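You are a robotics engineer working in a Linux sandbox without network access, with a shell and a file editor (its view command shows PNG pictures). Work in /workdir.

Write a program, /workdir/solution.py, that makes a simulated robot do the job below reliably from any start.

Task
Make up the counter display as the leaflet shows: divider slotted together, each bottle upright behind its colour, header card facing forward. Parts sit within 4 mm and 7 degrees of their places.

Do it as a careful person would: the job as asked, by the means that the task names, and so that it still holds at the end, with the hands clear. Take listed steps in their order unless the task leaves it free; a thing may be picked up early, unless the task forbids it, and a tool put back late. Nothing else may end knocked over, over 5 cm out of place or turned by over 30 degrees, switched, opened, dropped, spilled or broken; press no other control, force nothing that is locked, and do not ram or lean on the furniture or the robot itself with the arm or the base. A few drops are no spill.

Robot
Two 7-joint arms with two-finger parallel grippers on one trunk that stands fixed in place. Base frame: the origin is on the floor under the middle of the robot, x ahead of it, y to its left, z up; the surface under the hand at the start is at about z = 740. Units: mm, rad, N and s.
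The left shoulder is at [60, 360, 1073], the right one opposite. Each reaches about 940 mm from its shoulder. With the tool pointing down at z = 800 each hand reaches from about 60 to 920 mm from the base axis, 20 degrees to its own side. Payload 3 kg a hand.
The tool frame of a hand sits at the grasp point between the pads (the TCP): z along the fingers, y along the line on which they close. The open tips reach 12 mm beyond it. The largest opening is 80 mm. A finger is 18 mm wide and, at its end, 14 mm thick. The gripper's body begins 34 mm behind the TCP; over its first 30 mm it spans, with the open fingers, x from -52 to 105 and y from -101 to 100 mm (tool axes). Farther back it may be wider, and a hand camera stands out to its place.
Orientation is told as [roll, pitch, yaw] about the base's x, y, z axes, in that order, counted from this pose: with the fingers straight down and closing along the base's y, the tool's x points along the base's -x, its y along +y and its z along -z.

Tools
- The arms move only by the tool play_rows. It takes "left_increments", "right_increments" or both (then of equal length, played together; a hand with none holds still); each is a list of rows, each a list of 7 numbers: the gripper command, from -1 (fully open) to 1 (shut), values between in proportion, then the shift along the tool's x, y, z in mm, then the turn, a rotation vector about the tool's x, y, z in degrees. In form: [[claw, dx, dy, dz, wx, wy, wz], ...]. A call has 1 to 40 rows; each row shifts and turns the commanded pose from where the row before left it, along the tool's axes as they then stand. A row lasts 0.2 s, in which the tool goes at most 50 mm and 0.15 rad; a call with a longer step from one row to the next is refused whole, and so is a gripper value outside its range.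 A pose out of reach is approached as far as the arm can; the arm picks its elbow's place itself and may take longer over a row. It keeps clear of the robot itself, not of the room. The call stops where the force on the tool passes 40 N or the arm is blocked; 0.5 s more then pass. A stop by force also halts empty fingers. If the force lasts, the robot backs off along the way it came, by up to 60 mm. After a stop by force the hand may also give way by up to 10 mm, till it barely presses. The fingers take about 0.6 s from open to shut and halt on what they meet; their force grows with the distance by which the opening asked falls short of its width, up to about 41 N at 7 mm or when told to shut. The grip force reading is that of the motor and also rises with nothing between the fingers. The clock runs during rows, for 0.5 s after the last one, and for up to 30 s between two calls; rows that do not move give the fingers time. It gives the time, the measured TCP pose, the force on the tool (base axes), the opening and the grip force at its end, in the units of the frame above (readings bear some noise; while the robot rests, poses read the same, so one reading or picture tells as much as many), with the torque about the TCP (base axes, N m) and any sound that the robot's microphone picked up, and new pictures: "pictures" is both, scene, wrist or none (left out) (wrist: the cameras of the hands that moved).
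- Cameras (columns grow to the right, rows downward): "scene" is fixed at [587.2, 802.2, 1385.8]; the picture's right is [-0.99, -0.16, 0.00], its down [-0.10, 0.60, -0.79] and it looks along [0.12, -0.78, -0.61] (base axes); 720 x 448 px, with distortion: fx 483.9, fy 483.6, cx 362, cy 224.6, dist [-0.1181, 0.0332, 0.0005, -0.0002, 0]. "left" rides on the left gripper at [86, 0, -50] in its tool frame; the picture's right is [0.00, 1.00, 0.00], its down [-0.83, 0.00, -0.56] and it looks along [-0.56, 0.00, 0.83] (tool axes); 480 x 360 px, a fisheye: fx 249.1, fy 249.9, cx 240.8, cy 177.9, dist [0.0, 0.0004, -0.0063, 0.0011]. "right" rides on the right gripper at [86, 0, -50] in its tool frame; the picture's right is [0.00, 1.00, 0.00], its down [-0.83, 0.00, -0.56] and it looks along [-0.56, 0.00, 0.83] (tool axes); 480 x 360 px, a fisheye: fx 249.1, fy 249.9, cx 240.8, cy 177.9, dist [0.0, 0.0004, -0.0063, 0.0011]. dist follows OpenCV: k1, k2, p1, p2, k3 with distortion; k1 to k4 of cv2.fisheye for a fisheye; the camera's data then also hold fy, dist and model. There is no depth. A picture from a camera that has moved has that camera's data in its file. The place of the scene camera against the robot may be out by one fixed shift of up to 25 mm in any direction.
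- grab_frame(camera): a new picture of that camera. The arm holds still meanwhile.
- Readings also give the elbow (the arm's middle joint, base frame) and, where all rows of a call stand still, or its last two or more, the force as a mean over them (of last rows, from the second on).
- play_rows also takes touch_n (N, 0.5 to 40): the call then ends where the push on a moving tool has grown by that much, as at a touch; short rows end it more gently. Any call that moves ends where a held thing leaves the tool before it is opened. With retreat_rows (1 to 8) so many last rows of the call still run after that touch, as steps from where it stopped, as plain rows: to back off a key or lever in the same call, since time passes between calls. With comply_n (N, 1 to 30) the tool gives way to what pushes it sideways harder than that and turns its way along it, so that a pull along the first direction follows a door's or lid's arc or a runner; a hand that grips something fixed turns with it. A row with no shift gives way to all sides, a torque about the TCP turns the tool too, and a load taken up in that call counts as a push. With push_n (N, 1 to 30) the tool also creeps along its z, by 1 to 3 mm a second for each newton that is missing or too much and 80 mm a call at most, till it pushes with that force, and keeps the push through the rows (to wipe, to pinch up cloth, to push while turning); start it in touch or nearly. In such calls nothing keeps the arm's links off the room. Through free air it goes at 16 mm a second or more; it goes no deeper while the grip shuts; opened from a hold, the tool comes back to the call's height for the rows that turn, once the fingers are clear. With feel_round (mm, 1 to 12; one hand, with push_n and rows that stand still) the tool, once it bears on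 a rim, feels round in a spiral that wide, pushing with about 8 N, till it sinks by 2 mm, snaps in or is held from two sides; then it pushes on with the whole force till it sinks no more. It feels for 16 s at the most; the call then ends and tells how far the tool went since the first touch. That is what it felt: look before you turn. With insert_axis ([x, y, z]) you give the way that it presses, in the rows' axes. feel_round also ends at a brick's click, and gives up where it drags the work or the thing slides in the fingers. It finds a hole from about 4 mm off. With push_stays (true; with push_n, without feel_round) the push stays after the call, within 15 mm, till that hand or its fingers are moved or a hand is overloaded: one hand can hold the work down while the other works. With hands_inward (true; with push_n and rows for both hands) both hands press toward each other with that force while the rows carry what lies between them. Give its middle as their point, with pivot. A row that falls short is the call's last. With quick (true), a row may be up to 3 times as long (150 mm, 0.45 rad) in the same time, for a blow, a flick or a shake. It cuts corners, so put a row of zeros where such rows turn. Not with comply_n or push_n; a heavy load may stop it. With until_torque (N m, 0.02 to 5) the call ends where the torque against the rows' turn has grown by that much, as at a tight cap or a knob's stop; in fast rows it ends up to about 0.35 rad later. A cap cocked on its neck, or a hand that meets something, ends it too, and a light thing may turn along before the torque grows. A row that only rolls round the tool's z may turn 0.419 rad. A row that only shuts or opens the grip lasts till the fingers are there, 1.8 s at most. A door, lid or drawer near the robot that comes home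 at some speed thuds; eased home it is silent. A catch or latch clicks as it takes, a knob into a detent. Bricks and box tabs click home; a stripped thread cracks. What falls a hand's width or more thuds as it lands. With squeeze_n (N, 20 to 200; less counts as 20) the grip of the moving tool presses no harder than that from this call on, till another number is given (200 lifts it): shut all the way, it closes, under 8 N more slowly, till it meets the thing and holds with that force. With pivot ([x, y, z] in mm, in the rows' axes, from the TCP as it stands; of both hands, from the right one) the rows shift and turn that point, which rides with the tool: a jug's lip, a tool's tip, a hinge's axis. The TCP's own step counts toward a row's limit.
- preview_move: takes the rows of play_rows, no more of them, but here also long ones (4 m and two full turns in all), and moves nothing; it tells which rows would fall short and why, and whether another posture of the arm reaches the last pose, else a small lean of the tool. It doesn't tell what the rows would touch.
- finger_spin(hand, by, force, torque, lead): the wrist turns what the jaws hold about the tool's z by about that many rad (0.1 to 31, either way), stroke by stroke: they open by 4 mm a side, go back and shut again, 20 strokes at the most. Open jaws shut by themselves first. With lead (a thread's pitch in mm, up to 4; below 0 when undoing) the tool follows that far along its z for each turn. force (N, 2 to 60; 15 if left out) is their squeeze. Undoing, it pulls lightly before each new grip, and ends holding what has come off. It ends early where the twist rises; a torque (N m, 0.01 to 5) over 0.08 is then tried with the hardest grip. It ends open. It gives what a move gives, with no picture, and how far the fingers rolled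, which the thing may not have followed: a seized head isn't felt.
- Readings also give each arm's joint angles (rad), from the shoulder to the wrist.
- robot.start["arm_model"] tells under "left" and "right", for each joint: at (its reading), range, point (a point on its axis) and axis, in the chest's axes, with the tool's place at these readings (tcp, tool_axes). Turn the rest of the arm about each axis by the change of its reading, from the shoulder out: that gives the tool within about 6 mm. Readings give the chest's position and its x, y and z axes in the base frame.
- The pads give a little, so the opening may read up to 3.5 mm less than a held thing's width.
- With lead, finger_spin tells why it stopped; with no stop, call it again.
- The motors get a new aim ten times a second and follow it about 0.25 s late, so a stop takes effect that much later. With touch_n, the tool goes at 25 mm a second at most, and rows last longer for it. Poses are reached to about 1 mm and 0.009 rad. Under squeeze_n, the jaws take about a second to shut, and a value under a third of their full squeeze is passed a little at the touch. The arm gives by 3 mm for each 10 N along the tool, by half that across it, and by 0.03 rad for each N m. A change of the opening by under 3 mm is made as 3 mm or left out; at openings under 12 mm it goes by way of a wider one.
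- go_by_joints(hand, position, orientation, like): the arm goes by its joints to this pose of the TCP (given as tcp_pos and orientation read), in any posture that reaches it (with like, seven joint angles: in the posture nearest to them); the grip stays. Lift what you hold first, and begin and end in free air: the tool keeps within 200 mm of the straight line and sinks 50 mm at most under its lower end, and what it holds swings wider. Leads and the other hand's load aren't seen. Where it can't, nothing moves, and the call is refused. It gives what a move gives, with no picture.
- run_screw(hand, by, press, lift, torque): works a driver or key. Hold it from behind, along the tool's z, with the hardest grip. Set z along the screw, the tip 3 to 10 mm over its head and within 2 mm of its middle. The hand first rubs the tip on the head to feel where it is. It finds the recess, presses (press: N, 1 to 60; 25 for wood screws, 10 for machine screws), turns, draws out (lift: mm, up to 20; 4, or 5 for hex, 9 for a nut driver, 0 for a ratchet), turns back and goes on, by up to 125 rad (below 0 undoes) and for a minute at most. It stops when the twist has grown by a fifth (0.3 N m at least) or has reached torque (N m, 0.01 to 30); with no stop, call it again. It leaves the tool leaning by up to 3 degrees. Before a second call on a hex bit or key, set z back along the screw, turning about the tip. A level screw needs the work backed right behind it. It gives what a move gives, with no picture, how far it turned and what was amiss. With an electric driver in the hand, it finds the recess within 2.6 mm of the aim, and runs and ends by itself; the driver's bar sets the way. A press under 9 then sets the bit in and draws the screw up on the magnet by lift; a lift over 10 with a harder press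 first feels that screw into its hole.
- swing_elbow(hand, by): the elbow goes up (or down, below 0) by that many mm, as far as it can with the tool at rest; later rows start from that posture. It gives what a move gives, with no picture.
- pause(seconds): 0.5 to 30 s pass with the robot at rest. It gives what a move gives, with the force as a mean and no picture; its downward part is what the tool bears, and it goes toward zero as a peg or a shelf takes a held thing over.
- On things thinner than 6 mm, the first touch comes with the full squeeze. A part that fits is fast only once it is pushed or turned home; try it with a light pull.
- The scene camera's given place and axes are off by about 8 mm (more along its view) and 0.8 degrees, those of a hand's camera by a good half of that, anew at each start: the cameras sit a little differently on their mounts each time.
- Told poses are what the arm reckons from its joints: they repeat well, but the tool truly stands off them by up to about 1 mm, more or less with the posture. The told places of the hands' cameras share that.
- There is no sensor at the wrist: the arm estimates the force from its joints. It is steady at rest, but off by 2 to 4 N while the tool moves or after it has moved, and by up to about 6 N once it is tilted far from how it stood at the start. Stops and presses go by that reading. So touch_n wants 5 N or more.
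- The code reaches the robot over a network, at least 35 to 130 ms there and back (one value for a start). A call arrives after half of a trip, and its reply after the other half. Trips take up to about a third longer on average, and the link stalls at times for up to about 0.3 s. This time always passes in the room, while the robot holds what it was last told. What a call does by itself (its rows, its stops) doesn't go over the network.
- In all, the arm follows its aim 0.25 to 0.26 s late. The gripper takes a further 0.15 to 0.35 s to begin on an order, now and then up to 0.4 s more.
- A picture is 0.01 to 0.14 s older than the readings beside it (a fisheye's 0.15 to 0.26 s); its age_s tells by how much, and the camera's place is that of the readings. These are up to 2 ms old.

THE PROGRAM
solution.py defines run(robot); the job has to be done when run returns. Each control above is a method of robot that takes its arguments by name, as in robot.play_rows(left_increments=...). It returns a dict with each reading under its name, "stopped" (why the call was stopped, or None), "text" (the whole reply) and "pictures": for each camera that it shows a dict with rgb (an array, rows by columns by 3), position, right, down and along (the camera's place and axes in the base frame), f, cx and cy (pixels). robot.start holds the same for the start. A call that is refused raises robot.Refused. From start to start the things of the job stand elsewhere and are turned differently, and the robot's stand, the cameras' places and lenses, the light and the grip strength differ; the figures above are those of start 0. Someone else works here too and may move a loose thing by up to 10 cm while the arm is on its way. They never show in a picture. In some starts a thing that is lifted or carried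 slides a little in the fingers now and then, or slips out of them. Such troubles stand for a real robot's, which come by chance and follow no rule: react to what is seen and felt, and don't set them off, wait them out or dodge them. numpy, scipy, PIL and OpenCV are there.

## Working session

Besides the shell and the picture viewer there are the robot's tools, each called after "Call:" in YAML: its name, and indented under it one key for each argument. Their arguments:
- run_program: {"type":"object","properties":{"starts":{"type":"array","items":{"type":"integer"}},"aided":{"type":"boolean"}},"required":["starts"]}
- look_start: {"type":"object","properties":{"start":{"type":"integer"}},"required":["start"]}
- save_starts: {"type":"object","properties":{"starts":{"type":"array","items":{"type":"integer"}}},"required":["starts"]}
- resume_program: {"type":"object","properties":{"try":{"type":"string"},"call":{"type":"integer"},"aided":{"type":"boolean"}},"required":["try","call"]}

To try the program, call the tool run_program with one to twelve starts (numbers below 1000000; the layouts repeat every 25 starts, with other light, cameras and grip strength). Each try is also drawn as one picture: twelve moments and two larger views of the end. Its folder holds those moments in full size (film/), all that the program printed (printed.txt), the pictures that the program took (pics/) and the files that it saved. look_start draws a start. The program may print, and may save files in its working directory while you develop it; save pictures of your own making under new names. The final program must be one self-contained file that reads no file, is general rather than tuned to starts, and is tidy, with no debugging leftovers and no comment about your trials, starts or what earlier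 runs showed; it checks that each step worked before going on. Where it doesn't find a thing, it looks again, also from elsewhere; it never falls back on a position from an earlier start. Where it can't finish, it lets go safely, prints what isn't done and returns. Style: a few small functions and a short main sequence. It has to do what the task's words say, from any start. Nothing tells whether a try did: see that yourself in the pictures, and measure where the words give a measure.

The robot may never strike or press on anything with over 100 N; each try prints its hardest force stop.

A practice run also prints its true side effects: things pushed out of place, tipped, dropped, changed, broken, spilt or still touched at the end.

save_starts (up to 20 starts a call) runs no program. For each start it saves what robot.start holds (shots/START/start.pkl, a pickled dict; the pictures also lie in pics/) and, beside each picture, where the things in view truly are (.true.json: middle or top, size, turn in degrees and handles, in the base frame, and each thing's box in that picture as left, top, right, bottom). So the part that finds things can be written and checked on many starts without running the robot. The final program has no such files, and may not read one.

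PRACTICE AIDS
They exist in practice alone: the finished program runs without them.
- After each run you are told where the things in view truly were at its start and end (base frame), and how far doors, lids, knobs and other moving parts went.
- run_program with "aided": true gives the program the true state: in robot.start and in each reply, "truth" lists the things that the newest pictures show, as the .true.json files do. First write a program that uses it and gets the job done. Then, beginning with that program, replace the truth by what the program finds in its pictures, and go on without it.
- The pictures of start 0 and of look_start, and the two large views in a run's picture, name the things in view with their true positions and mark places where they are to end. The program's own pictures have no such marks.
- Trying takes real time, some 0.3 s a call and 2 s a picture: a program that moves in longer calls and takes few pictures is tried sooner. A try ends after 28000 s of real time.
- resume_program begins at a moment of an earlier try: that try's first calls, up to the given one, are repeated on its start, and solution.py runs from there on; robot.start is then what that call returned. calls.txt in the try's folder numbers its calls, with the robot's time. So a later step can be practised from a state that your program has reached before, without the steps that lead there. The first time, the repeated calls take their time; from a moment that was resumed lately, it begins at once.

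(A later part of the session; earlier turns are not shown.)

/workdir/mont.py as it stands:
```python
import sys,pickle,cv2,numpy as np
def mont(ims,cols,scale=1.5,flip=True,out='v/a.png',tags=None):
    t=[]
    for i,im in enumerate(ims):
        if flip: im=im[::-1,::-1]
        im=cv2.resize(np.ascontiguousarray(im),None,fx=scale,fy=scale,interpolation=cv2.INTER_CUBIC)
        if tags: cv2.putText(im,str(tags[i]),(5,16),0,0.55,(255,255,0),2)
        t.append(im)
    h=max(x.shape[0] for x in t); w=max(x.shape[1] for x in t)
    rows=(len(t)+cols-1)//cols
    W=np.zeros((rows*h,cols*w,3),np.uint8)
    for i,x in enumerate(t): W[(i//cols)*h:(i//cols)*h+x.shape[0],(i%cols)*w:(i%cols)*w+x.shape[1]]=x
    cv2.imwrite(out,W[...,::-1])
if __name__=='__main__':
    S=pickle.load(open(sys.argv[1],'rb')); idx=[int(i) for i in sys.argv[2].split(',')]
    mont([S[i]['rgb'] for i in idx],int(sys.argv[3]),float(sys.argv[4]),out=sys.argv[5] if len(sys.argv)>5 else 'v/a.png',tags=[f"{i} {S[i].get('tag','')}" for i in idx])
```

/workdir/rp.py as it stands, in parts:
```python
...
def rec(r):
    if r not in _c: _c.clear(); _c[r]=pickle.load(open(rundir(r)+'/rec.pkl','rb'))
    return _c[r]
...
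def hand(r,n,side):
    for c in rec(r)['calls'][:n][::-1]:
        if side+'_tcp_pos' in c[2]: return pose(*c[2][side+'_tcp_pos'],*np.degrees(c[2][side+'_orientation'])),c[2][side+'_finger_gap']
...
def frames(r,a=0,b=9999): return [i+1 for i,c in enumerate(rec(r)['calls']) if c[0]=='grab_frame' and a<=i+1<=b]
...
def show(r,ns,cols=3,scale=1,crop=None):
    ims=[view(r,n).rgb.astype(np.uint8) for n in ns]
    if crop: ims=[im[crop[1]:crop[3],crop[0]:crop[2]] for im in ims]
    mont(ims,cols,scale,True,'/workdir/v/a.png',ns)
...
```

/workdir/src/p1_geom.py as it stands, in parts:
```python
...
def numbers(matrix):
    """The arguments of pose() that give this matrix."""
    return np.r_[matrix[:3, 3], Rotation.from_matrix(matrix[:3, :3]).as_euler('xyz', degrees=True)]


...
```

```bash
cd /workdir && cat src/p5_plan.py src/p6_find.py
```

```text
# ---------------------------------------------------------------- what is where

class Holder:
    """The box or the stand: its pose, and the poses in its frame of the parts that are in it."""

    def __init__(self, name, shape, pattern):
        self.name, self.shape, self.pattern = name, shape, pattern
        self.place = self.home = None
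        self.parts = {}

    def contents(self, but=None):
        return [(CARDS.get(name, BOTTLE), self.place @ local) for name, local in self.parts.items() if name != but]

    def things(self, but=None):
        return [(self.shape, self.place)] * (self is not but) + self.contents(but)


class Bottle:
    def __init__(self, colour, position):
        self.colour, self.place = colour, pose(*position, TABLE)


class Scene:
    """What is known of the table."""

    def __init__(self):
        self.box, self.stand = Holder('box', BOX, BOX_PATTERN), Holder('stand', STAND, STAND_PATTERN)
        self.stand.parts = {name: pose(0, y, 8) for name, y in zip(CARDS, SLOTS)}
        self.bottles = []
        self.labels = self.spots = None

    def loose(self, but=None):
        return [(BOTTLE, bottle.place) for bottle in self.bottles if bottle is not but]

    def things(self, but=None):
        """Everything as (shape, pose) pairs, but for one holder, part or bottle."""
        return self.box.things(but) + self.stand.things(but) + self.loose(but)


def cloud(things):
    """Points that stand for these (shape, pose) pairs as obstacles."""
    return np.concatenate([np.empty((0, 3)), *(apply(place, shape.points[::1 if shape is BOTTLE else 5])
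                                               for shape, place in things)])


def crowding(room, places, obstacles):
    """How deep the obstacle points reach into the room at each of these poses."""
    centres = places[..., :2, 3].reshape(-1, 2)
    near = obstacles[((obstacles[:, :2] > centres.min(0) - 190) & (obstacles[:, :2] < centres.max(0) + 190)).all(1)]
    local = (near - places[..., None, :3, 3]) @ places[..., :3, :3]
    return room.depth(local).max(-1, initial=0)


def trouble(arm, hands, obstacles, lift=0):
    """0 for hand poses that the arm reaches, also that much higher, without touching anything."""
    hands = np.asarray(hands)
    low_enough = obstacles[obstacles[:, 2] > hands[..., 2, 3].min() - 45]
    return np.maximum(arm.strain(hands), arm.strain(pose(z=lift) @ hands)) + crowding(HAND_ROOM, hands, low_enough)


def card_places(name):
    """The poses in the box that will do for this card."""
    return [PLACES[name]] if name == 'header' else [PLACES[name], PLACES[name] @ pose(yaw=180)]


def cell_places(row, column):
    """The poses of a bottle in a cell that put the fingers between its neighbours, the camera in front first."""
    return [pose(COLUMNS[column], ROWS[row], FLOOR, yaw=yaw) for yaw in (45, 135, -45, -135)]


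def jobs_at_box(scene, left, right):
    """For each arm, the hand poses in the box's frame that it still needs, as groups of equally good choices."""
    cards = [[place @ GRIPS[CARDS[name]] for place in (card_places(name) * 2)[:2]] for name in scene.stand.parts]
    cells = [[place @ GRIPS[BOTTLE] for place in cell_places(row, column)[:2]] for row in (0, 1) for column in (0, 3)]
    return (left, np.array(cards), 120), (right, np.array(cells), 130)


def between(start, end, count=7):
    first, last = numbers(start), numbers(end)
    last[YAW] = first[YAW] + wrap(last[YAW] - first[YAW])
    return np.array([pose(*each) for each in np.linspace(first, last, count)])


WALL_GRIPS = [pose(x, y, z, yaw=yaw + turn) for turn in (0, 180) for x, y, z, yaw in (
    *((x, -49, 47, 0) for x in COLUMNS[[1, 2, 0, 3]]), *((x, y, 47, 90) for x in (-91, 91) for y in ROWS),
    *((x, 49, 63, 0) for x in COLUMNS))]


def box_drag(arms, start, end, obstacles):
    """An arm and a grip on a wall by which the box can be slid from start to end, or None."""
    way = between(start, end)
    squeezed = crowding(BOX_ROOM, way, obstacles)
    if squeezed.max() > squeezed[0] + 1:
        return None
    for grip, arm in itertools.product(WALL_GRIPS, arms):
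        hands = way @ grip
        if np.ptp(arm.twist(hands)) < 180 and arm.strain(hands).max() == 0 and trouble(arm, hands, obstacles, 130).max() == 0:
            return arm, grip
    return None


def plan_box(scene, left, right, obstacles):
    """The least move of the box after which both arms have reach and room to fill it.

    Gives the trouble that remains, the box's pose, and the arm and grip that slide it there (none: it stays).
    """
    needs = [need for need in jobs_at_box(scene, left, right) if len(need[1])]
    start = scene.box.place
    x, y, _, _, _, yaw = numbers(start)
    front = cloud([(BOX, scene.box.home), (STAND, scene.stand.home), *scene.loose()])[:, 0].min() - 40

    def remaining(box):
        return (sum(trouble(arm, box @ hands, obstacles, lift).min(1).max() for arm, hands, lift in needs)
                + max(front - apply(box, BOX.points[::20])[:, 0].min(), 0))

    best, least = (start, ()), remaining(start) - 4
    moves = grid(np.arange(-260, 21, 10), np.arange(-200, 201, 10), np.arange(-90, 91, 15))
    efforts = (np.hypot(*moves.T[:2]) + 0.8 * np.abs(moves[:, 2])) / 40
    for effort, (dx, dy, turn) in zip(np.sort(efforts), moves[efforts.argsort()]):
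        if effort >= least:
            break
        if max(np.hypot(x + dx - arm.shoulder[0], y + dy - arm.shoulder[1]) for arm in (left, right)) > 800:
            continue
        box = pose(x + dx, y + dy, TABLE, yaw=yaw + turn)
        if effort + sum(arm.strain(box @ hands).min(1).max() for arm, hands, _ in needs) < least:
            cost = effort + remaining(box)
            if cost < least and (drag := box_drag((left, right), start, box, obstacles)):
                best, least = (box, drag), cost
    log('plan', numbers(best[0] @ inverse(pose(x, y, TABLE)))[5] - yaw, (best[0] - start)[:2, 3], remaining(best[0]))  #D
    return remaining(best[0]), *best


def plan_stand(stand, left):
    """Where the stand has to be, drawn along its length, for the left arm to reach all that is in it."""
    grips = np.array([place @ GRIPS[HEADER] for place in (pose(0, SLOTS[4], 8), HEADER_ASIDE)])
    for pull in (0, *range(20, 220, 10)):
        place = stand.place @ pose(y=-pull)
        if left.strain(pose(z=120) @ place @ grips).max() <= (0 if pull else 5):
            break
    return place


def bottle_grip(arm, place, obstacles):
    """The best hand pose for a bottle that stands here: upright if in reach, else leaning toward the robot."""
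    options = []
    for lean in range(0, 60, 5):
        height = 81.5 + 12 * np.cos(np.radians(lean)) + 9 * np.sin(np.radians(lean))
        for turn in (0, 30, -30, 60, -60, 90, -90) if lean == 0 else (180, 165, 195, 150, 210):
            options.append(pose(*place[:2, 3], TABLE + height, pitch=lean, yaw=arm.bearing(place) + turn))
    return options[trouble(arm, options, obstacles, 50).argmin()]


# ---------------------------------------------------------------- finding things

def over(arm, place, height, turn=0):
    """A pose from which the arm's camera looks down on this place."""
    return arm.within_reach(pose(*place[:2, 3], height, yaw=numbers(place)[YAW] + turn))


def facing(arm, place):
    """This place, turned along the arm's bearing."""
    return pose(*place[:3, 3], yaw=arm.bearing(place))


def apart(first, second):
    return np.linalg.norm((first - second)[:3, 3])


def locate(view, shape, place, blockers, free=ON_TABLE):
    """Fits a yellow or brown thing that stands near this pose. Gives the pose and how well its outline matches."""
    place = search_edges(view, shape, place, {X: 14, Y: 14, YAW: 4}, blockers, by_colour=True)
    place, quality = fit(view, shape, place, free, blockers, by_colour=True)
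    return fit(view, shape, place, free, blockers)[0], quality


def look_round(arm):
    """Views that cover the arm's half of the table."""
    views = []
    arm.open(80)
    for x, y in ((480, 330), (720, 330), (720, 100), (480, 100)):
        arm.travel(pose(x, y * arm.outward, 1080))
        views.append(arm.look())
    return views


def whole_table(views):
    return Plan(views, (280, -640), (1060, 660), 5)


def erase(views, things):
    for view, thing in itertools.product(views, things):
        view.erase(*thing)


def survey(left, right, scene):
    """Finds the stand, the box and the bottles, and calibrates both cameras on the box."""
    views = {arm: look_round(arm) for arm in (left, right)}
    all_views = views[left] + views[right]
    for holder in (scene.stand, scene.box):
        holder.place, score = whole_table(all_views).best(holder.pattern, np.arange(-180, 180, 4))
        log(holder.name, numbers(holder.place), score)  #D
        if score < 0.35:
            raise Unfinished(f'the {holder.name} is not in sight')
        erase(all_views, holder.things())
    scene.bottles = [Bottle(*found[1:]) for found in whole_table(all_views).bottles()]
    for arm in (right, left):
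        calibrate_camera(arm, scene)
        for view in views[arm]:
            view.camera = view.told @ arm.mount
    scene.bottles = [Bottle(*found[1:]) for found in whole_table(all_views).bottles()]
    log('bottles', *('%s %.2f' % (each[1], each[0]) for each in whole_table(all_views).bottles(0.25)))  #D
    search(left, scene, scene.stand)
    scene.box.home, scene.stand.home = scene.box.place, scene.stand.place
    positions = np.array([bottle.place[:2, 3] for bottle in scene.bottles])
    scene.spots = grid(*(np.arange(low, high, 15) for low, high in zip(positions.min(0), positions.max(0))))


def calibrate_camera(arm, scene):
    """Looks at the box from four sides to learn how the camera sits, and which side of the box is its front."""
    box, views = scene.box, []
    blockers = scene.things(but=box)
    for turn, side, height in ((100, 35, 890), (35, -35, 1040), (-35, 35, 890), (-100, -35, 1040)):
        hand = arm.within_reach(facing(arm, box.place) @ pose(z=height - TABLE, yaw=turn * arm.outward) @ pose(y=side))
        if crowding(HAND_ROOM, hand, cloud(blockers)) > 0:
            hand[2, 3] = 940
        arm.travel(hand)
        views.append(arm.look())
    ways = [[locate(view, BOX, box.place @ pose(yaw=turn), blockers, range(6)) for view in views] for turn in (0, 180)]
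    log('ways', np.array([[each[1] for each in way] for way in ways]))  #D
    sightings = max(ways, key=lambda way: sum(quality for _, quality in way))
    arm.mount, box.place, error = calibrate(views, [place for place, _ in sightings])
    log('mount', numbers(arm.mount), 'box', numbers(box.place), error)  #D


def measure(arm, scene, holder, view, place):
    """Where the view shows the box or the stand near this pose, and how sure that is."""
    holder.place, before = place, holder.place
    blockers = scene.things(but=holder) + arm.carried()
    holder.place = before
    place, _ = locate(view, holder.shape, place, blockers)
    return place, agreement(view, holder.shape, place, blockers)


def search(arm, scene, holder):
    """Looks for the box or the stand from high up, all round the place where it was last seen."""
    views, (x, y, _, _, _, yaw) = [], numbers(holder.place)
    for turn in (0, 50, -50, 100, -100):
        arm.travel(over(arm, facing(arm, holder.place), 1060, turn))
        views.append(arm.look())
        views[-1].blockers += arm.carried()
        erase(views[-1:], (scene.stand if holder is scene.box else scene.box).things())
        patch = Plan(views, (x - 260, y - 260), (x + 260, y + 260), 4)
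        guesses = holder.place, patch.best(holder.pattern, yaw + np.arange(-45, 46, 3))[0]
        place, sureness = max((measure(arm, scene, holder, views[-1], guess) for guess in guesses), key=lambda seen: seen[1])
        log('search', holder.name, numbers(place)[[0, 1, 5]], sureness)  #D
        if sureness > 0.65:
            holder.place = place
            return
    raise Unfinished(f'the {holder.name} is not in sight')


def confirm(arm, scene, holder, hand):
    """Goes to this hand pose and measures the box or the stand from there. Gives the view."""
    for doubt in (0.55, 0):
        arm.travel(hand)
        view, expected = arm.look(), holder.place
        place, sureness = measure(arm, scene, holder, view, expected)
        log('confirm', holder.name, numbers(place)[[0, 1, 5]], 'moved', numbers(inverse(expected) @ place)[[0, 1, 5]], sureness)  #D
        if sureness >= doubt and apart(place, expected) < 7:
            holder.place = place
            return view
        search(arm, scene, holder)
        if apart(holder.place, expected) > 5:
            break
    raise Setback(f'the {holder.name} is not where it was')


def find_card(arm, scene, holder, name, hand, spans):
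    """Measures a card in the box or the stand from this hand pose. Tells whether it is there."""
    view = confirm(arm, scene, holder, hand)
    shape, blockers = CARDS[name], scene.things(but=name)
    place = search_edges(view, shape, holder.place @ holder.parts[name], spans, blockers)
    place, quality = fit(view, shape, place, sorted({X, Y, *spans}), blockers)
    log('find_card', name, numbers(inverse(holder.place) @ place), quality)  #D
    if quality > 0.45:
        holder.parts[name] = inverse(holder.place) @ place
    return quality > 0.45


def read_labels(arms, scene):
    """The colours on the box's front, from its -x end."""
    patches = [grid(x + np.arange(-12, 13, 3), [-51.5], np.arange(33, 42, 2)) for x in COLUMNS]
    hues = [np.empty((0, 2))] * len(patches)
    for turn in (0, 35, -35, 60, -60):
        hand = scene.box.place @ pose(y=-50, yaw=90 + turn) @ pose(-60, 0, 200)
        arm = min(arms, key=lambda arm: arm.strain(hand))
        view = confirm(arm, scene, scene.box, arm.within_reach(hand))
        for index, patch in enumerate(patches):
            points = apply(scene.box.place, patch)
            points = points[view.sees(points, scene.things())]
            if len(points):
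                hues[index] = np.r_[hues[index], hue_of(sample(view.smooth, view.project(points)[None])[0])]
        if min(map(len, hues)) > 15:
            seen = [np.median(each, axis=0) for each in hues]
            log('labels', np.array(seen).ravel() * 100)  #D
            return min(itertools.permutations(COLOURS),
                       key=lambda order: np.square(np.subtract(seen, [HUES[colour] for colour in order])).sum())
    raise Unfinished("the colours on the box can't be read")


def find_bottles(arm, scene):
    """Looks over the table anew for the loose bottles."""
    views = look_round(arm)
    erase(views, scene.box.things() + scene.stand.things())
    scene.bottles = [Bottle(*found[1:]) for found in whole_table(views).bottles()]
    log('bottles', *('%s %.2f %s' % (each[1], each[0], each[2]) for each in whole_table(views).bottles(0.25)))  #D


def find_bottle(arm, scene, bottle, hand):
    """Measures a loose bottle from this hand pose."""
    arm.travel(hand)
    view, xy = arm.look(), bottle.place[:2, 3]
    near = [position for _, colour, position in Plan([view], xy - 80, xy + 80, 2).bottles(0.25)
            if colour == bottle.colour and np.linalg.norm(position - xy) < 25]
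    log('find_bottle', bottle.colour, xy, Plan([view], xy - 80, xy + 80, 2).bottles(0.2))  #D
    if near:
        blockers = scene.things(but=bottle)
        place = pose(*near[0], TABLE, yaw=numbers(hand)[YAW]) @ pose(7)
        for span in (12, 4):
            place = search_edges(view, BOTTLE, place, {X: span, Y: 5}, blockers)
        place, quality = fit(view, BOTTLE, place, (X, Y), blockers)
        log('   at', place[:2, 3], quality)  #D
        if quality > 0.4:
            bottle.place = place
            return
    find_bottles(arm, scene)
    raise Setback(f'a {bottle.colour} bottle is not where it was')
```

```bash
cd /workdir && cat src/p7_job.py; cat build.py harness.txt; cat lg
```

```text
# ---------------------------------------------------------------- handling

def close_on(arm, hand, thickness):
    """Comes down along the fingers onto this pose and grips something that thick."""
    start, gap = arm.aim, 40 * (1 - arm.claw)
    arm.go(hand @ pose(z=(inverse(hand) @ start)[2, 3]), step=15)
    if arm.move(hand, step=10, touch_n=8):
        arm.open(0)
        if max(thickness - 4, 1) < arm.gap < thickness + 1.5:
            return
        arm.open(gap)
    arm.go(start, step=15)
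    raise Setback('a grip missed')


def let_go(arm, gap, clearance):
    arm.open(gap)
    arm.load = None
    arm.go(arm.aim @ pose(z=clearance), step=12)


def grip_holder(arm, scene, holder, grip, thickness):
    """Grips what is at this pose in the frame of the box or the stand, after a last look from just above it."""
    arm.open(thickness + 19)
    confirm(arm, scene, holder, holder.place @ grip @ pose(z=35))
    close_on(arm, holder.place @ grip, thickness)


def slide(arm, scene, holder, goal, grip, thickness):
    """Slides the box or the stand over the table."""
    confirm(arm, scene, holder, over(arm, holder.place, 945, numbers(grip)[YAW]))
    grip_holder(arm, scene, holder, grip, thickness)
    arm.move(*(between(holder.place, goal)[1:] @ grip), step=14)
    x, y, _, _, _, yaw = numbers(arm.pose @ inverse(grip))
    holder.place = pose(x, y, TABLE, yaw=yaw)
    let_go(arm, thickness + 19, 35)
    confirm(arm, scene, holder, over(arm, holder.place, 945, numbers(grip)[YAW]))


def make_room(left, right, scene):
    """Slides the box and the stand to where the arms can work on them."""
    stand = scene.stand
    goal = plan_stand(stand, left)
    on_stand = [(STAND, pose()), (HEADER, HEADER_ASIDE), *((CARDS[name], local) for name, local in stand.parts.items())]
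    for _ in range(3):
        obstacles = cloud(scene.loose() + [(shape, base @ local) for shape, local in on_stand for base in (stand.place, goal)])
        remaining, place, drag = plan_box(scene, left, right, obstacles)
        if remaining < 6:
            break
        bottle = min((each for each in scene.bottles if each.colour in COLOURS), key=lambda each: apart(each.place, place))
        grip_bottle(right, scene, bottle)
        set_down(right, scene, bottle, keep_from=place)
    if drag:
        slide(drag[0], scene, scene.box, place, drag[1], 3)
    if apart(goal, stand.place) > 10:
        slide(left, scene, stand, goal, pose(0, SLOTS[0], 48), 3)


def take_card(arm, scene, name):
    stand, shape = scene.stand, CARDS[name]
    spot = stand.place @ stand.parts[name] @ pose(-20 if shape is HEADER else 10, -15)
    arm.open(80)
    if not find_card(arm, scene, stand, name, over(arm, spot, 1030 if shape is HEADER else 945, 45), {X: 8, ROLL: 3}):
        raise Setback(f'the {name} is not in its slot')
    grip_holder(arm, scene, stand, stand.parts[name] @ GRIPS[shape], 3)
    x, _, z, _, pitch, _ = numbers(inverse(arm.pose) @ stand.place @ stand.parts[name])
    arm.load, arm.in_hand = shape, pose(x, 0, z, pitch=pitch)


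def header_aside(arm, scene):
    """Slides the header along its slot, out of the way of the hand that takes the strips."""
    take_card(arm, scene, 'header')
    upright = scene.stand.place @ pose(0, SLOTS[4], 9.5)
    aside = scene.stand.place @ HEADER_ASIDE @ pose(z=0.5, roll=-1)
    arm.move(*(arm.holding(place) for place in (upright, upright @ pose(-80), aside)), step=8)
    let_go(arm, 22, 35)
    scene.stand.parts['header'] = HEADER_ASIDE @ pose(roll=-2)


def card_in_hand(arm, view):
    """Measures how the held card sits between the fingers."""
    place = search_edges(view, arm.load, arm.pose @ arm.in_hand, {Y: 3, YAW: 1.5})
    place, quality = fit(view, arm.load, place, (Y, YAW))
    full, q2 = fit(view, arm.load, place, (X, Y, Z, PITCH, YAW))  #D
    log('card_in_hand', numbers(inverse(arm.pose) @ place), quality, numbers(inverse(place) @ full), q2)  #D
    arm.in_hand = inverse(arm.pose) @ place


# Ways into the box as (x, y, z, pitch) of a card's leading lower corner, counted from where it ends. That corner dips
# in first and finds its wall. A short strip straddles the long one beside its notch until it is in, so that this
# can't fall. The header finds the box's raised back.
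WAYS_IN = {LONG: [(-2.5, 0, 54, 4), (-2.5, 0, 39, 4), (2.5, 0, 39, 4), (2.3, 0, 39, 0), (1.5, 0, 33, 0), (1.5, 0, 3, 0)],
           SHORT: [(0, 9, 61, 4), (0, 9, 50, 4), (-1.5, 9, 48, 4), (-1.5, 9, 43, 4), (2.5, 9, 43, 4), (2.3, 9, 43, 0),
                   (1.5, 9, 35, 0), (1.5, 0, 35, 0), (1.5, 0, 3, 0)],
           HEADER: [(-2.5, -1.5, 64, 2), (-2.5, -1.5, 49, 2), (-2.5, 1.5, 49, 2), (-2.5, 1, 42, 2), (2.5, 0.5, 42, 2),
                    (2, 0.5, 42, 0), (1, 0, 35, 0), (1, 0, 3, 0)]}


def lower_card(arm, place):
    """Lowers the held card into the box. Tells whether it came down to the floor."""
    end = np.sign(GRIPS[arm.load][0, 3])
    corner = pose(end * arm.load.half_length)
    first, *way = (arm.holding(place @ corner @ pose(end * x, y, z, pitch=end * pitch) @ inverse(corner))
                   for x, y, z, pitch in WAYS_IN[arm.load])
    arm.go(first, step=15)
    snap(arm)  #D
    if arm.move(*way, step=4, touch_n=7):
        arm.move(pose(z=-7) @ way[-1], step=1.5, touch_n=5)
    log('seated', numbers(inverse(place) @ arm.pose @ arm.in_hand))  #D
    snap(arm)  #D
    return (inverse(place) @ arm.pose @ arm.in_hand)[2, 3] < 2.5


def tilt_between_fingers(arm):
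    view, upright = arm.look(), arm.pose @ arm.in_hand
    place, quality = fit(view, LONG, search_edges(view, LONG, upright, {ROLL: 4}), (ROLL, YAW))
    log('tilt', numbers(inverse(upright) @ place)[ROLL], quality)  #D
    return numbers(inverse(upright) @ place)[ROLL]


def stand_free(arm):
    """Lets the long strip come to rest between barely open fingers, until it is seen to stand still."""
    for _ in range(4):
        arm.open(4)
        arm.robot.pause(seconds=2)
        arm.open(8)
        if all(abs(tilt_between_fingers(arm)) < 1 for _ in range(3)):
            return
        arm.open(0)


def easiest(arm, scene, places, grip):
    """Of these poses in the box, the one at which the hand has the most reach and room."""
    obstacles = cloud(scene.stand.things() + scene.loose())
    hands = scene.box.place @ np.array(places) @ grip
    return places[(trouble(arm, hands, obstacles, 130) + np.arange(len(places)) / 100).argmin()]


def put_card(arm, scene, name):
    box, shape = scene.box, CARDS[name]
    local = easiest(arm, scene, card_places(name), GRIPS[shape])
    if shape is SHORT:
        local = pose(*(box.parts['long strip'] - PLACES['long strip'])[:2, 3].clip(-0.8, 0.8)) @ local
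    take_card(arm, scene, name)
    arm.go(pose(z=30) @ arm.aim, step=10)
    del scene.stand.parts[name]
    for attempt in range(4):
        card_in_hand(arm, confirm(arm, scene, box, arm.holding(box.place @ local @ pose(z=125 if shape is HEADER else 75))))
        if lower_card(arm, box.place @ local):
            break
        arm.go(pose(z=TABLE + 80 - (arm.pose @ arm.in_hand)[2, 3]) @ arm.aim, step=6)
    else:
        raise Unfinished(f"the {name} doesn't go in")
    if shape is LONG:
        stand_free(arm)
    let_go(arm, 16, 35)
    arm.open(80)
    box.parts[name] = local
    turn = numbers(local)[YAW] + (45 if arm.twist(arm.aim) < 0 else -45)
    if not find_card(arm, scene, box, name, over(arm, box.place, 1000 if shape is HEADER else 920, turn), {X: 3, Y: 4, YAW: 2}):
        raise Unfinished(f"the {name} isn't in its place")


def grip_bottle(arm, scene, bottle):
    """Grips a loose bottle by its cap, after a last look from just above it."""
    arm.open(48)
    find_bottle(arm, scene, bottle, over(arm, facing(arm, bottle.place), 930))
    hand = bottle_grip(arm, bottle.place, cloud(scene.things(but=bottle)))
    log('bottle grip', numbers(hand), trouble(arm, hand, cloud(scene.things(but=bottle)), 50))  #D
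    expected = bottle.place
    find_bottle(arm, scene, bottle, hand @ pose(z=45))
    if apart(bottle.place, expected) > 8:
        raise Setback('a bottle is not where it was')
    close_on(arm, pose(*(bottle.place - expected)[:2, 3]) @ hand, 28.8)
    x, _, z, _, pitch, _ = numbers(inverse(arm.pose) @ bottle.place)
    arm.load, arm.in_hand = BOTTLE, pose(x, 0, z, pitch=pitch)


def set_down(arm, scene, bottle, keep_from):
    """Stands the held bottle on the nearest free spot that the upright hand reaches, well away from a place."""
    obstacles = cloud(scene.things(but=bottle))
    turn = numbers(bottle.place)[YAW] - arm.bearing(bottle.place)
    for xy in sorted(scene.spots, key=lambda xy: np.linalg.norm(xy - bottle.place[:2, 3])):
        place = facing(arm, pose(*xy, TABLE)) @ pose(yaw=turn)
        if (apart(place, keep_from) > 230 and np.linalg.norm(obstacles[:, :2] - xy, axis=1).min() > 45
                and arm.strain(pose(z=60) @ facing(arm, place) @ GRIPS[BOTTLE]) == 0
                and trouble(arm, arm.holding(place), obstacles, 50) == 0):
            break
    else:
        raise Unfinished('there is no free spot for a bottle')
    arm.travel(arm.holding(place @ pose(z=12)))
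    arm.move(arm.holding(place @ pose(z=-6)), step=2, touch_n=5)
    let_go(arm, 48, 45)
    bottle.place = place


def bottle_in_hand(arm, view):
    place = search_edges(view, BOTTLE, arm.pose @ arm.in_hand, {X: 3, Y: 2})
    place, quality = fit(view, BOTTLE, place, (X, Y))
    full, q2 = fit(view, BOTTLE, place, (X, Y, Z, ROLL, PITCH))  #D
    log('bottle_in_hand', numbers(inverse(arm.pose) @ place), quality, numbers(inverse(place) @ full), q2)  #D
    arm.in_hand = inverse(arm.pose) @ place


def put_bottle(arm, scene, row, column):
    box, colour = scene.box, scene.labels[column]
    bottles = [each for each in scene.bottles if each.colour == colour]
    if not bottles:
        find_bottles(arm, scene)
        raise Setback(f'no {colour} bottle is in sight')
    bottle = min(bottles, key=lambda each: np.linalg.norm(each.place[:3, 3] - arm.shoulder))
    grip_bottle(arm, scene, bottle)
    if arm.in_hand[2, 2] < 0.999:
        set_down(arm, scene, bottle, keep_from=box.place)
        grip_bottle(arm, scene, bottle)
    scene.bottles.remove(bottle)
    local = easiest(arm, scene, cell_places(row, column), GRIPS[BOTTLE])
    bottle_in_hand(arm, confirm(arm, scene, box, arm.holding(box.place @ local @ pose(z=130))))
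    for attempt in range(4):
        bottle_in_hand(arm, confirm(arm, scene, box, arm.holding(box.place @ local @ pose(z=66))))
        place = box.place @ local
        if arm.move(*(arm.holding(place @ pose(z=z)) for z in (63, 4)), step=5, touch_n=7):
            arm.move(arm.holding(place @ pose(z=-5)), step=2, touch_n=5)
        log('seated', numbers(inverse(place) @ arm.pose @ arm.in_hand))  #D
        if (inverse(place) @ arm.pose @ arm.in_hand)[2, 3] < 3:
            break
    else:
        raise Unfinished("a bottle doesn't go in")
    let_go(arm, 40, 45)
    box.parts[row, column] = local


def stand_back(arm, scene):
    """Slides the empty stand back to where it stood."""
    if apart(scene.stand.place, scene.stand.home) > 25:
        slide(arm, scene, scene.stand, scene.stand.home, pose(0, SLOTS[0], 26), 19)


def persist(step, *arguments):
    """Does a step, anew after each setback."""
    for _ in range(5):
        try:
            return step(*arguments)
        except Setback as setback:
            reason = setback
            log('SETBACK', setback)  #D
    raise Unfinished(reason)


def run(robot):
    left, right, scene = Arm(robot, 'left'), Arm(robot, 'right'), Scene()
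    left.other, right.other = right, left
    survey(left, right, scene)
    persist(make_room, left, right, scene)
    scene.labels = persist(read_labels, (left, right), scene)
    log(scene.labels)  #D
    persist(header_aside, left, scene)
    for name in ('long strip', 'short strip 1', 'short strip 2', 'short strip 3'):
        persist(put_card, left, scene, name)
    for row, column in itertools.product(range(2), range(4)):
        persist(put_bottle, right, scene, row, column)
    persist(put_card, left, scene, 'header')
    persist(stand_back, left, scene)
    left.park()
    log('DONE')  #D
import sys,glob
src=''.join(open(f).read() for f in sorted(glob.glob('/workdir/src/p*.py')))
rp=(f'/workdir/runs/{sys.argv[1]}/rec.pkl',int(sys.argv[2])) if len(sys.argv)>2 else None
open('/workdir/solution.py','w').write(src+open('/workdir/harness.txt').read()+f'_REPLAY = {rp!r}\n')
compile(open('/workdir/solution.py').read(),'s','exec')

# ======== dev harness
import pickle as _pickle, traceback as _tb, time as _time
np.set_printoptions(suppress=True, linewidth=250, precision=2)
_LOG = []
_REC = None
def _fmt(a):
    if isinstance(a, (float, np.floating)): return '%.2f' % a
    if isinstance(a, np.ndarray): return '[' + ' '.join('%.1f' % v if abs(v) >= 1 or a.ndim == 1 and len(a) in (2, 3, 6) else '%.2f' % v for v in a.ravel()) + ']'
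    if isinstance(a, (list, tuple)): return '(' + ' '.join(_fmt(v) for v in a) + ')'
    return str(a)
def log(*a):
    _LOG.append('%d %s' % (len(_REC.calls) if _REC else 0, ' '.join(_fmt(v) for v in a)))
def snap(arm):
    arm.robot.grab_frame(camera=arm.side)
    log('snap')
def _pack(reply):
    r = dict(reply); r.pop('text', None) if not r.get('stopped') else None
    r['pictures'] = {k: {**p, 'rgb': cv2.imencode('.png', p['rgb'], [cv2.IMWRITE_PNG_COMPRESSION, 1])[1].tobytes()} for k, p in (r.get('pictures') or {}).items()}
    return r
def _unpack(r):
    r = dict(r)
    r['pictures'] = {k: {**p, 'rgb': cv2.imdecode(np.frombuffer(p['rgb'], np.uint8), 1)} for k, p in r['pictures'].items()}
    return r
class _End(BaseException):
    pass
class _Recorder:
    def __init__(self, robot, old=None, upto=0):
        self.robot, self.old, self.upto, self.calls = robot, old, upto, []
        self.Refused = robot.Refused if robot else type('Refused', (Exception,), {})
        self.start = _unpack(old['start']) if old else robot.start
    def __getattr__(self, name):
        def call(**kw):
            n = len(self.calls)
            if n < self.upto:
                c = self.old['calls'][n]
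                assert c[0] == name, (n, c[0], name)
                self.calls.append(c)
                reply = _unpack(c[2])
            else:
                if self.robot is None: raise _End()
                reply = getattr(self.robot, name)(**kw)
                self.calls.append((name, kw, _pack(reply)))
            if 'ound' in reply.get('text', '') and 'sound' in reply.get('text', '').lower(): log('SOUND', [l for l in reply['text'].split('\n') if 'sound' in l.lower()])
            return reply
        return call
_run = run
def run(robot):
    global _REC
    old = _pickle.load(open(_REPLAY[0], 'rb')) if _REPLAY else None
    _REC = _Recorder(robot, old, _REPLAY[1] if _REPLAY else 0)
    t0 = _time.process_time()
    try:
        _run(_REC)
    except Exception:
        log(_tb.format_exc()); print(_tb.format_exc()[-60:])
    finally:
        log('cpu', _time.process_time() - t0)
        open('log.txt', 'w').write('\n'.join(_LOG) + '\n')
        _pickle.dump({'start': _pack(_REC.start), 'calls': _REC.calls}, open('rec.pkl', 'wb'))
#!/bin/bash
# lg run from to [all]
f=$(ls -d /workdir/runs/$1* | head -1)/log.txt
awk -v a=${2:-0} -v b=${3:-9999} '$1+0>=a && $1+0<=b' $f | if [ -n "$4" ]; then cat; else grep -v -e '^[0-9]*   [lr] .* $' -e 'snap$' -e 'changed by as much'; fi | sed -e 's/stopped in row \([0-9]*\) ([a-z ]*): the force on the tool changed.*/TOUCH \1/' | cut -c1-${W:-170}
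```

```bash
cd /workdir && cat rp.py replay.py; ls runs | tr '\n' ' '; ./lg 017_start1; ./lg 017_start0 0 60
```

```text
"""offline replay helpers"""
import sys,glob,pickle,types,numpy as np,cv2
from mont import mont
def module(src=None):
    src=src or ''.join(open(f).read() for f in sorted(glob.glob('/workdir/src/p*.py')))+open('/workdir/harness.txt').read()+'_REPLAY=None\n'
    m=types.ModuleType('sol'); exec(compile(src,'sol','exec'),m.__dict__); return m
M=module()
globals().update({k:v for k,v in M.__dict__.items() if not k.startswith('__')})
def rundir(r): return sorted(glob.glob(f'/workdir/runs/{r}*'))[0]
_c={}
def rec(r):
    if r not in _c: _c.clear(); _c[r]=pickle.load(open(rundir(r)+'/rec.pkl','rb'))
    return _c[r]
def mounts(r):
    out=[]
    for l in open(rundir(r)+'/log.txt'):
        if ' mount [' in l: out.append(pose(*map(float,l.split('[')[1].split(']')[0].split())))
    return dict(zip(('right','left'),out))
def hand(r,n,side):
    for c in rec(r)['calls'][:n][::-1]:
        if side+'_tcp_pos' in c[2]: return pose(*c[2][side+'_tcp_pos'],*np.degrees(c[2][side+'_orientation'])),c[2][side+'_finger_gap']
def view(r,n):
    """view of call n (1-based, a grab_frame)"""
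    c=rec(r)['calls'][n-1]; assert c[0]=='grab_frame',c[0]
    side=c[1]['camera']; H,g=hand(r,n,side)
    v=View(M._unpack(c[2])['pictures'][side],mounts(r).get(side,np.eye(4)),[(hand_in_view(g),H)]); v.hand=H; v.gap=g; v.truth=c[2].get('truth'); v.side=side; v.n=n
    return v
def frames(r,a=0,b=9999): return [i+1 for i,c in enumerate(rec(r)['calls']) if c[0]=='grab_frame' and a<=i+1<=b]
def overlay(v,items,scale=3,crop=True,blockers=(),pad=15,draw=True):
    im=cv2.resize(v.rgb.astype(np.uint8),None,fx=scale,fy=scale,interpolation=cv2.INTER_CUBIC); al=[]
    for k,(sh,pl) in enumerate(items):
        p,_=v.outline(sh,pl,blockers)
        if not len(p): continue
        uv=(v.project(apply(pl,p))+0.5)*scale-0.5; al.append(uv)
        if draw:
          for u in uv: cv2.circle(im,(int(u[0]*16),int(u[1]*16)),16,[(255,0,0),(0,255,255),(255,0,255)][k%3],-1,cv2.LINE_AA,4)
    if crop and al:
        al=np.concatenate(al); a=np.maximum(al.min(0)-pad*scale,0).astype(int); b=(al.max(0)+pad*scale).astype(int); im=im[a[1]:b[1],a[0]:b[0]]
    return im
def show(r,ns,cols=3,scale=1,crop=None):
    ims=[view(r,n).rgb.astype(np.uint8) for n in ns]
    if crop: ims=[im[crop[1]:crop[3],crop[0]:crop[2]] for im in ims]
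    mont(ims,cols,scale,True,'/workdir/v/a.png',ns)
def truth(r,n,key):
    return [(t['name'],t['centre'],t['yaw'],t['tilt']) for t in rec(r)['calls'][n-1][2].get('truth') or [] if key in t['name']]
if __name__=='__main__':
    a=sys.argv; ns=[int(x) for x in a[2].split(',')] if '-' not in a[2] else frames(a[1],*map(int,a[2].split('-')))
    show(a[1],ns,int(a[3]) if len(a)>3 else 3,float(a[4]) if len(a)>4 else 1,list(map(int,a[5].split(','))) if len(a)>5 else None)
"""python replay.py run [from to] : runs the current code over a recording"""
import sys,time
from rp import *
r=sys.argv[1]; old=rec(r)
M._REC=M._Recorder(None,old,len(old['calls']))
try: M._run(M._REC)
except M._End: pass
except BaseException as e:
    import traceback; M._LOG.append('%d '%len(M._REC.calls)+traceback.format_exc()[-300:])
a,b=(int(sys.argv[2]),int(sys.argv[3])) if len(sys.argv)>3 else (0,9999)
for l in M._LOG:
    if a<=int(l.split()[0])<=b and l.split()[1] not in ('l','r','snap'): print(l[:170])
002_start1 004_start4 005_start22 006_start4 007_start4 008_start4 009_start4 010_start100 010_start101 010_start102 010_start103 010_start104 010_start105 010_start106 010_start107 010_start108 010_start109 010_start113 010_start122 011_start0 012_start0 013_start0 014_start0 015_start0 016_start0 016_start1 017_start0 017_start1 26 stand [720.0 240.0 740.0 0.0 0.0 -72.0] 0.68
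26 box [795.0 80.0 740.0 0.0 0.0 -20.0] 0.65
42 ways [0.98 0.95 0.83 0.52 0.92 0.73 0.72 0.64]
42 mount [13.4 22.3 2.7 2.2 -9.1 13.2] box [810.4 48.6 740.0 0.0 0.0 -35.2] 2.62
59 ways [0.17 0.34 0.29 0.40 0.21 0.58 0.19 0.21]
59 mount [26.3 27.3 5.3 1.7 -12.1 19.1] box [804.7 46.8 740.0 0.0 0.0 -54.7] 4.85
59 bottles white 0.32 white 0.31 white 0.28 white 0.28 orange 0.28 white 0.25 blue 0.25
62 search stand [726.2 245.7 -97.5] 0.87
62 Traceback (most recent call last):
  File "solution.py", line 1220, in run
    _run(_REC)
    ~~~~^^^^^^
  File "solution.py", line 1154, in run
    survey(left, right, scene)
    ~~~~~~^^^^^^^^^^^^^^^^^^^^
  File "solution.py", line 777, in survey
    scene.spots = grid(*(np.arange(low, high, 15) for low, high in zip(positions.min(0), positions.max(0))))
                                                                       ~~~~~~~~~~~~~^^^
    return umr_minimum(a, axis, None, out, keepdims, initial, where)
ValueError: zero-size array to reduction operation minimum which has no identity

62 cpu 16.12
26 stand [710.0 350.0 740.0 0.0 0.0 -76.0] 0.74
26 box [810.0 120.0 740.0 0.0 0.0 -12.0] 0.65
42 ways [0.97 0.95 0.98 0.97 0.86 0.74 0.68 0.32]
42 mount [3.3 -0.3 -1.1 0.4 -1.1 1.0] box [808.8 110.9 740.0 0.0 0.0 -14.1] 0.22
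59 ways [0.89 0.98 0.90 0.93 0.67 0.77 0.68 0.78]
59 mount [0.4 -1.2 4.4 -0.3 -0.4 0.1] box [809.6 113.1 740.0 0.0 0.0 -12.4] 0.23
59 bottles pink 0.65 blue 0.63 purple 0.62 orange 0.57 white 0.56 pink 0.53 blue 0.52 white 0.49 orange 0.46 orange 0.30 white 0.29 pink 0.29 white 0.29 white 0.26 white 
```

View /workdir/start0/pics/000_scene.png

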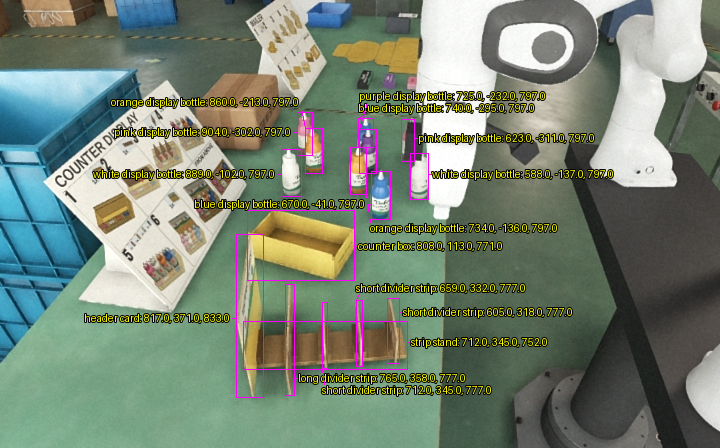

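```bash
cd /workdir && cat > t1.py <<'E'
from rp import *
r='017_start1'
ns=frames(r,27,59); print(ns)
for n in ns:
    c=rec(r)['calls'][n-1]
    print(n,[ (t['name'],t['centre'],t['yaw']) for t in c[2].get('truth') or [] if 'box' in t['name']], numbers(hand(r,n,c[1]['camera'])[0]))
show(r,ns,4,0.8)
E
python t1.py
```

```text
[30, 34, 38, 42, 47, 51, 55, 59]
30 [('counter box', [808.0, 72.0, 771.0], -19.0)] [738.    39.2  890.4    0.     0.06 -69.21]
34 [('counter box', [808.0, 72.0, 771.0], -19.0)] [ 727.8     8.9  1040.3     0.29   -0.11   -4.3 ]
38 [('counter box', [808.0, 72.0, 771.0], -19.0)] [719.5   66.2  890.6   -0.11   0.11  65.83]
42 [('counter box', [808.0, 72.0, 771.0], -19.0)] [ 713.6    37.8  1039.4    -0.11    0.23  130.92]
47 [('counter box', [808.0, 72.0, 771.0], -19.0)] [776.3   56.6  889.5   -0.11   0.11  77.69]
51 [('counter box', [808.0, 72.0, 771.0], -19.0)] [ 757.3    42.3  1039.9     0.29   -0.11   12.49]
55 [('counter box', [808.0, 72.0, 771.0], -19.0)] [797.4   83.6  889.4   -0.29   0.   -57.3 ]
59 [('counter box', [808.0, 72.0, 771.0], -19.0)] [ 769.5   71.7 1039.9    0.     0.4 -122.5]
```

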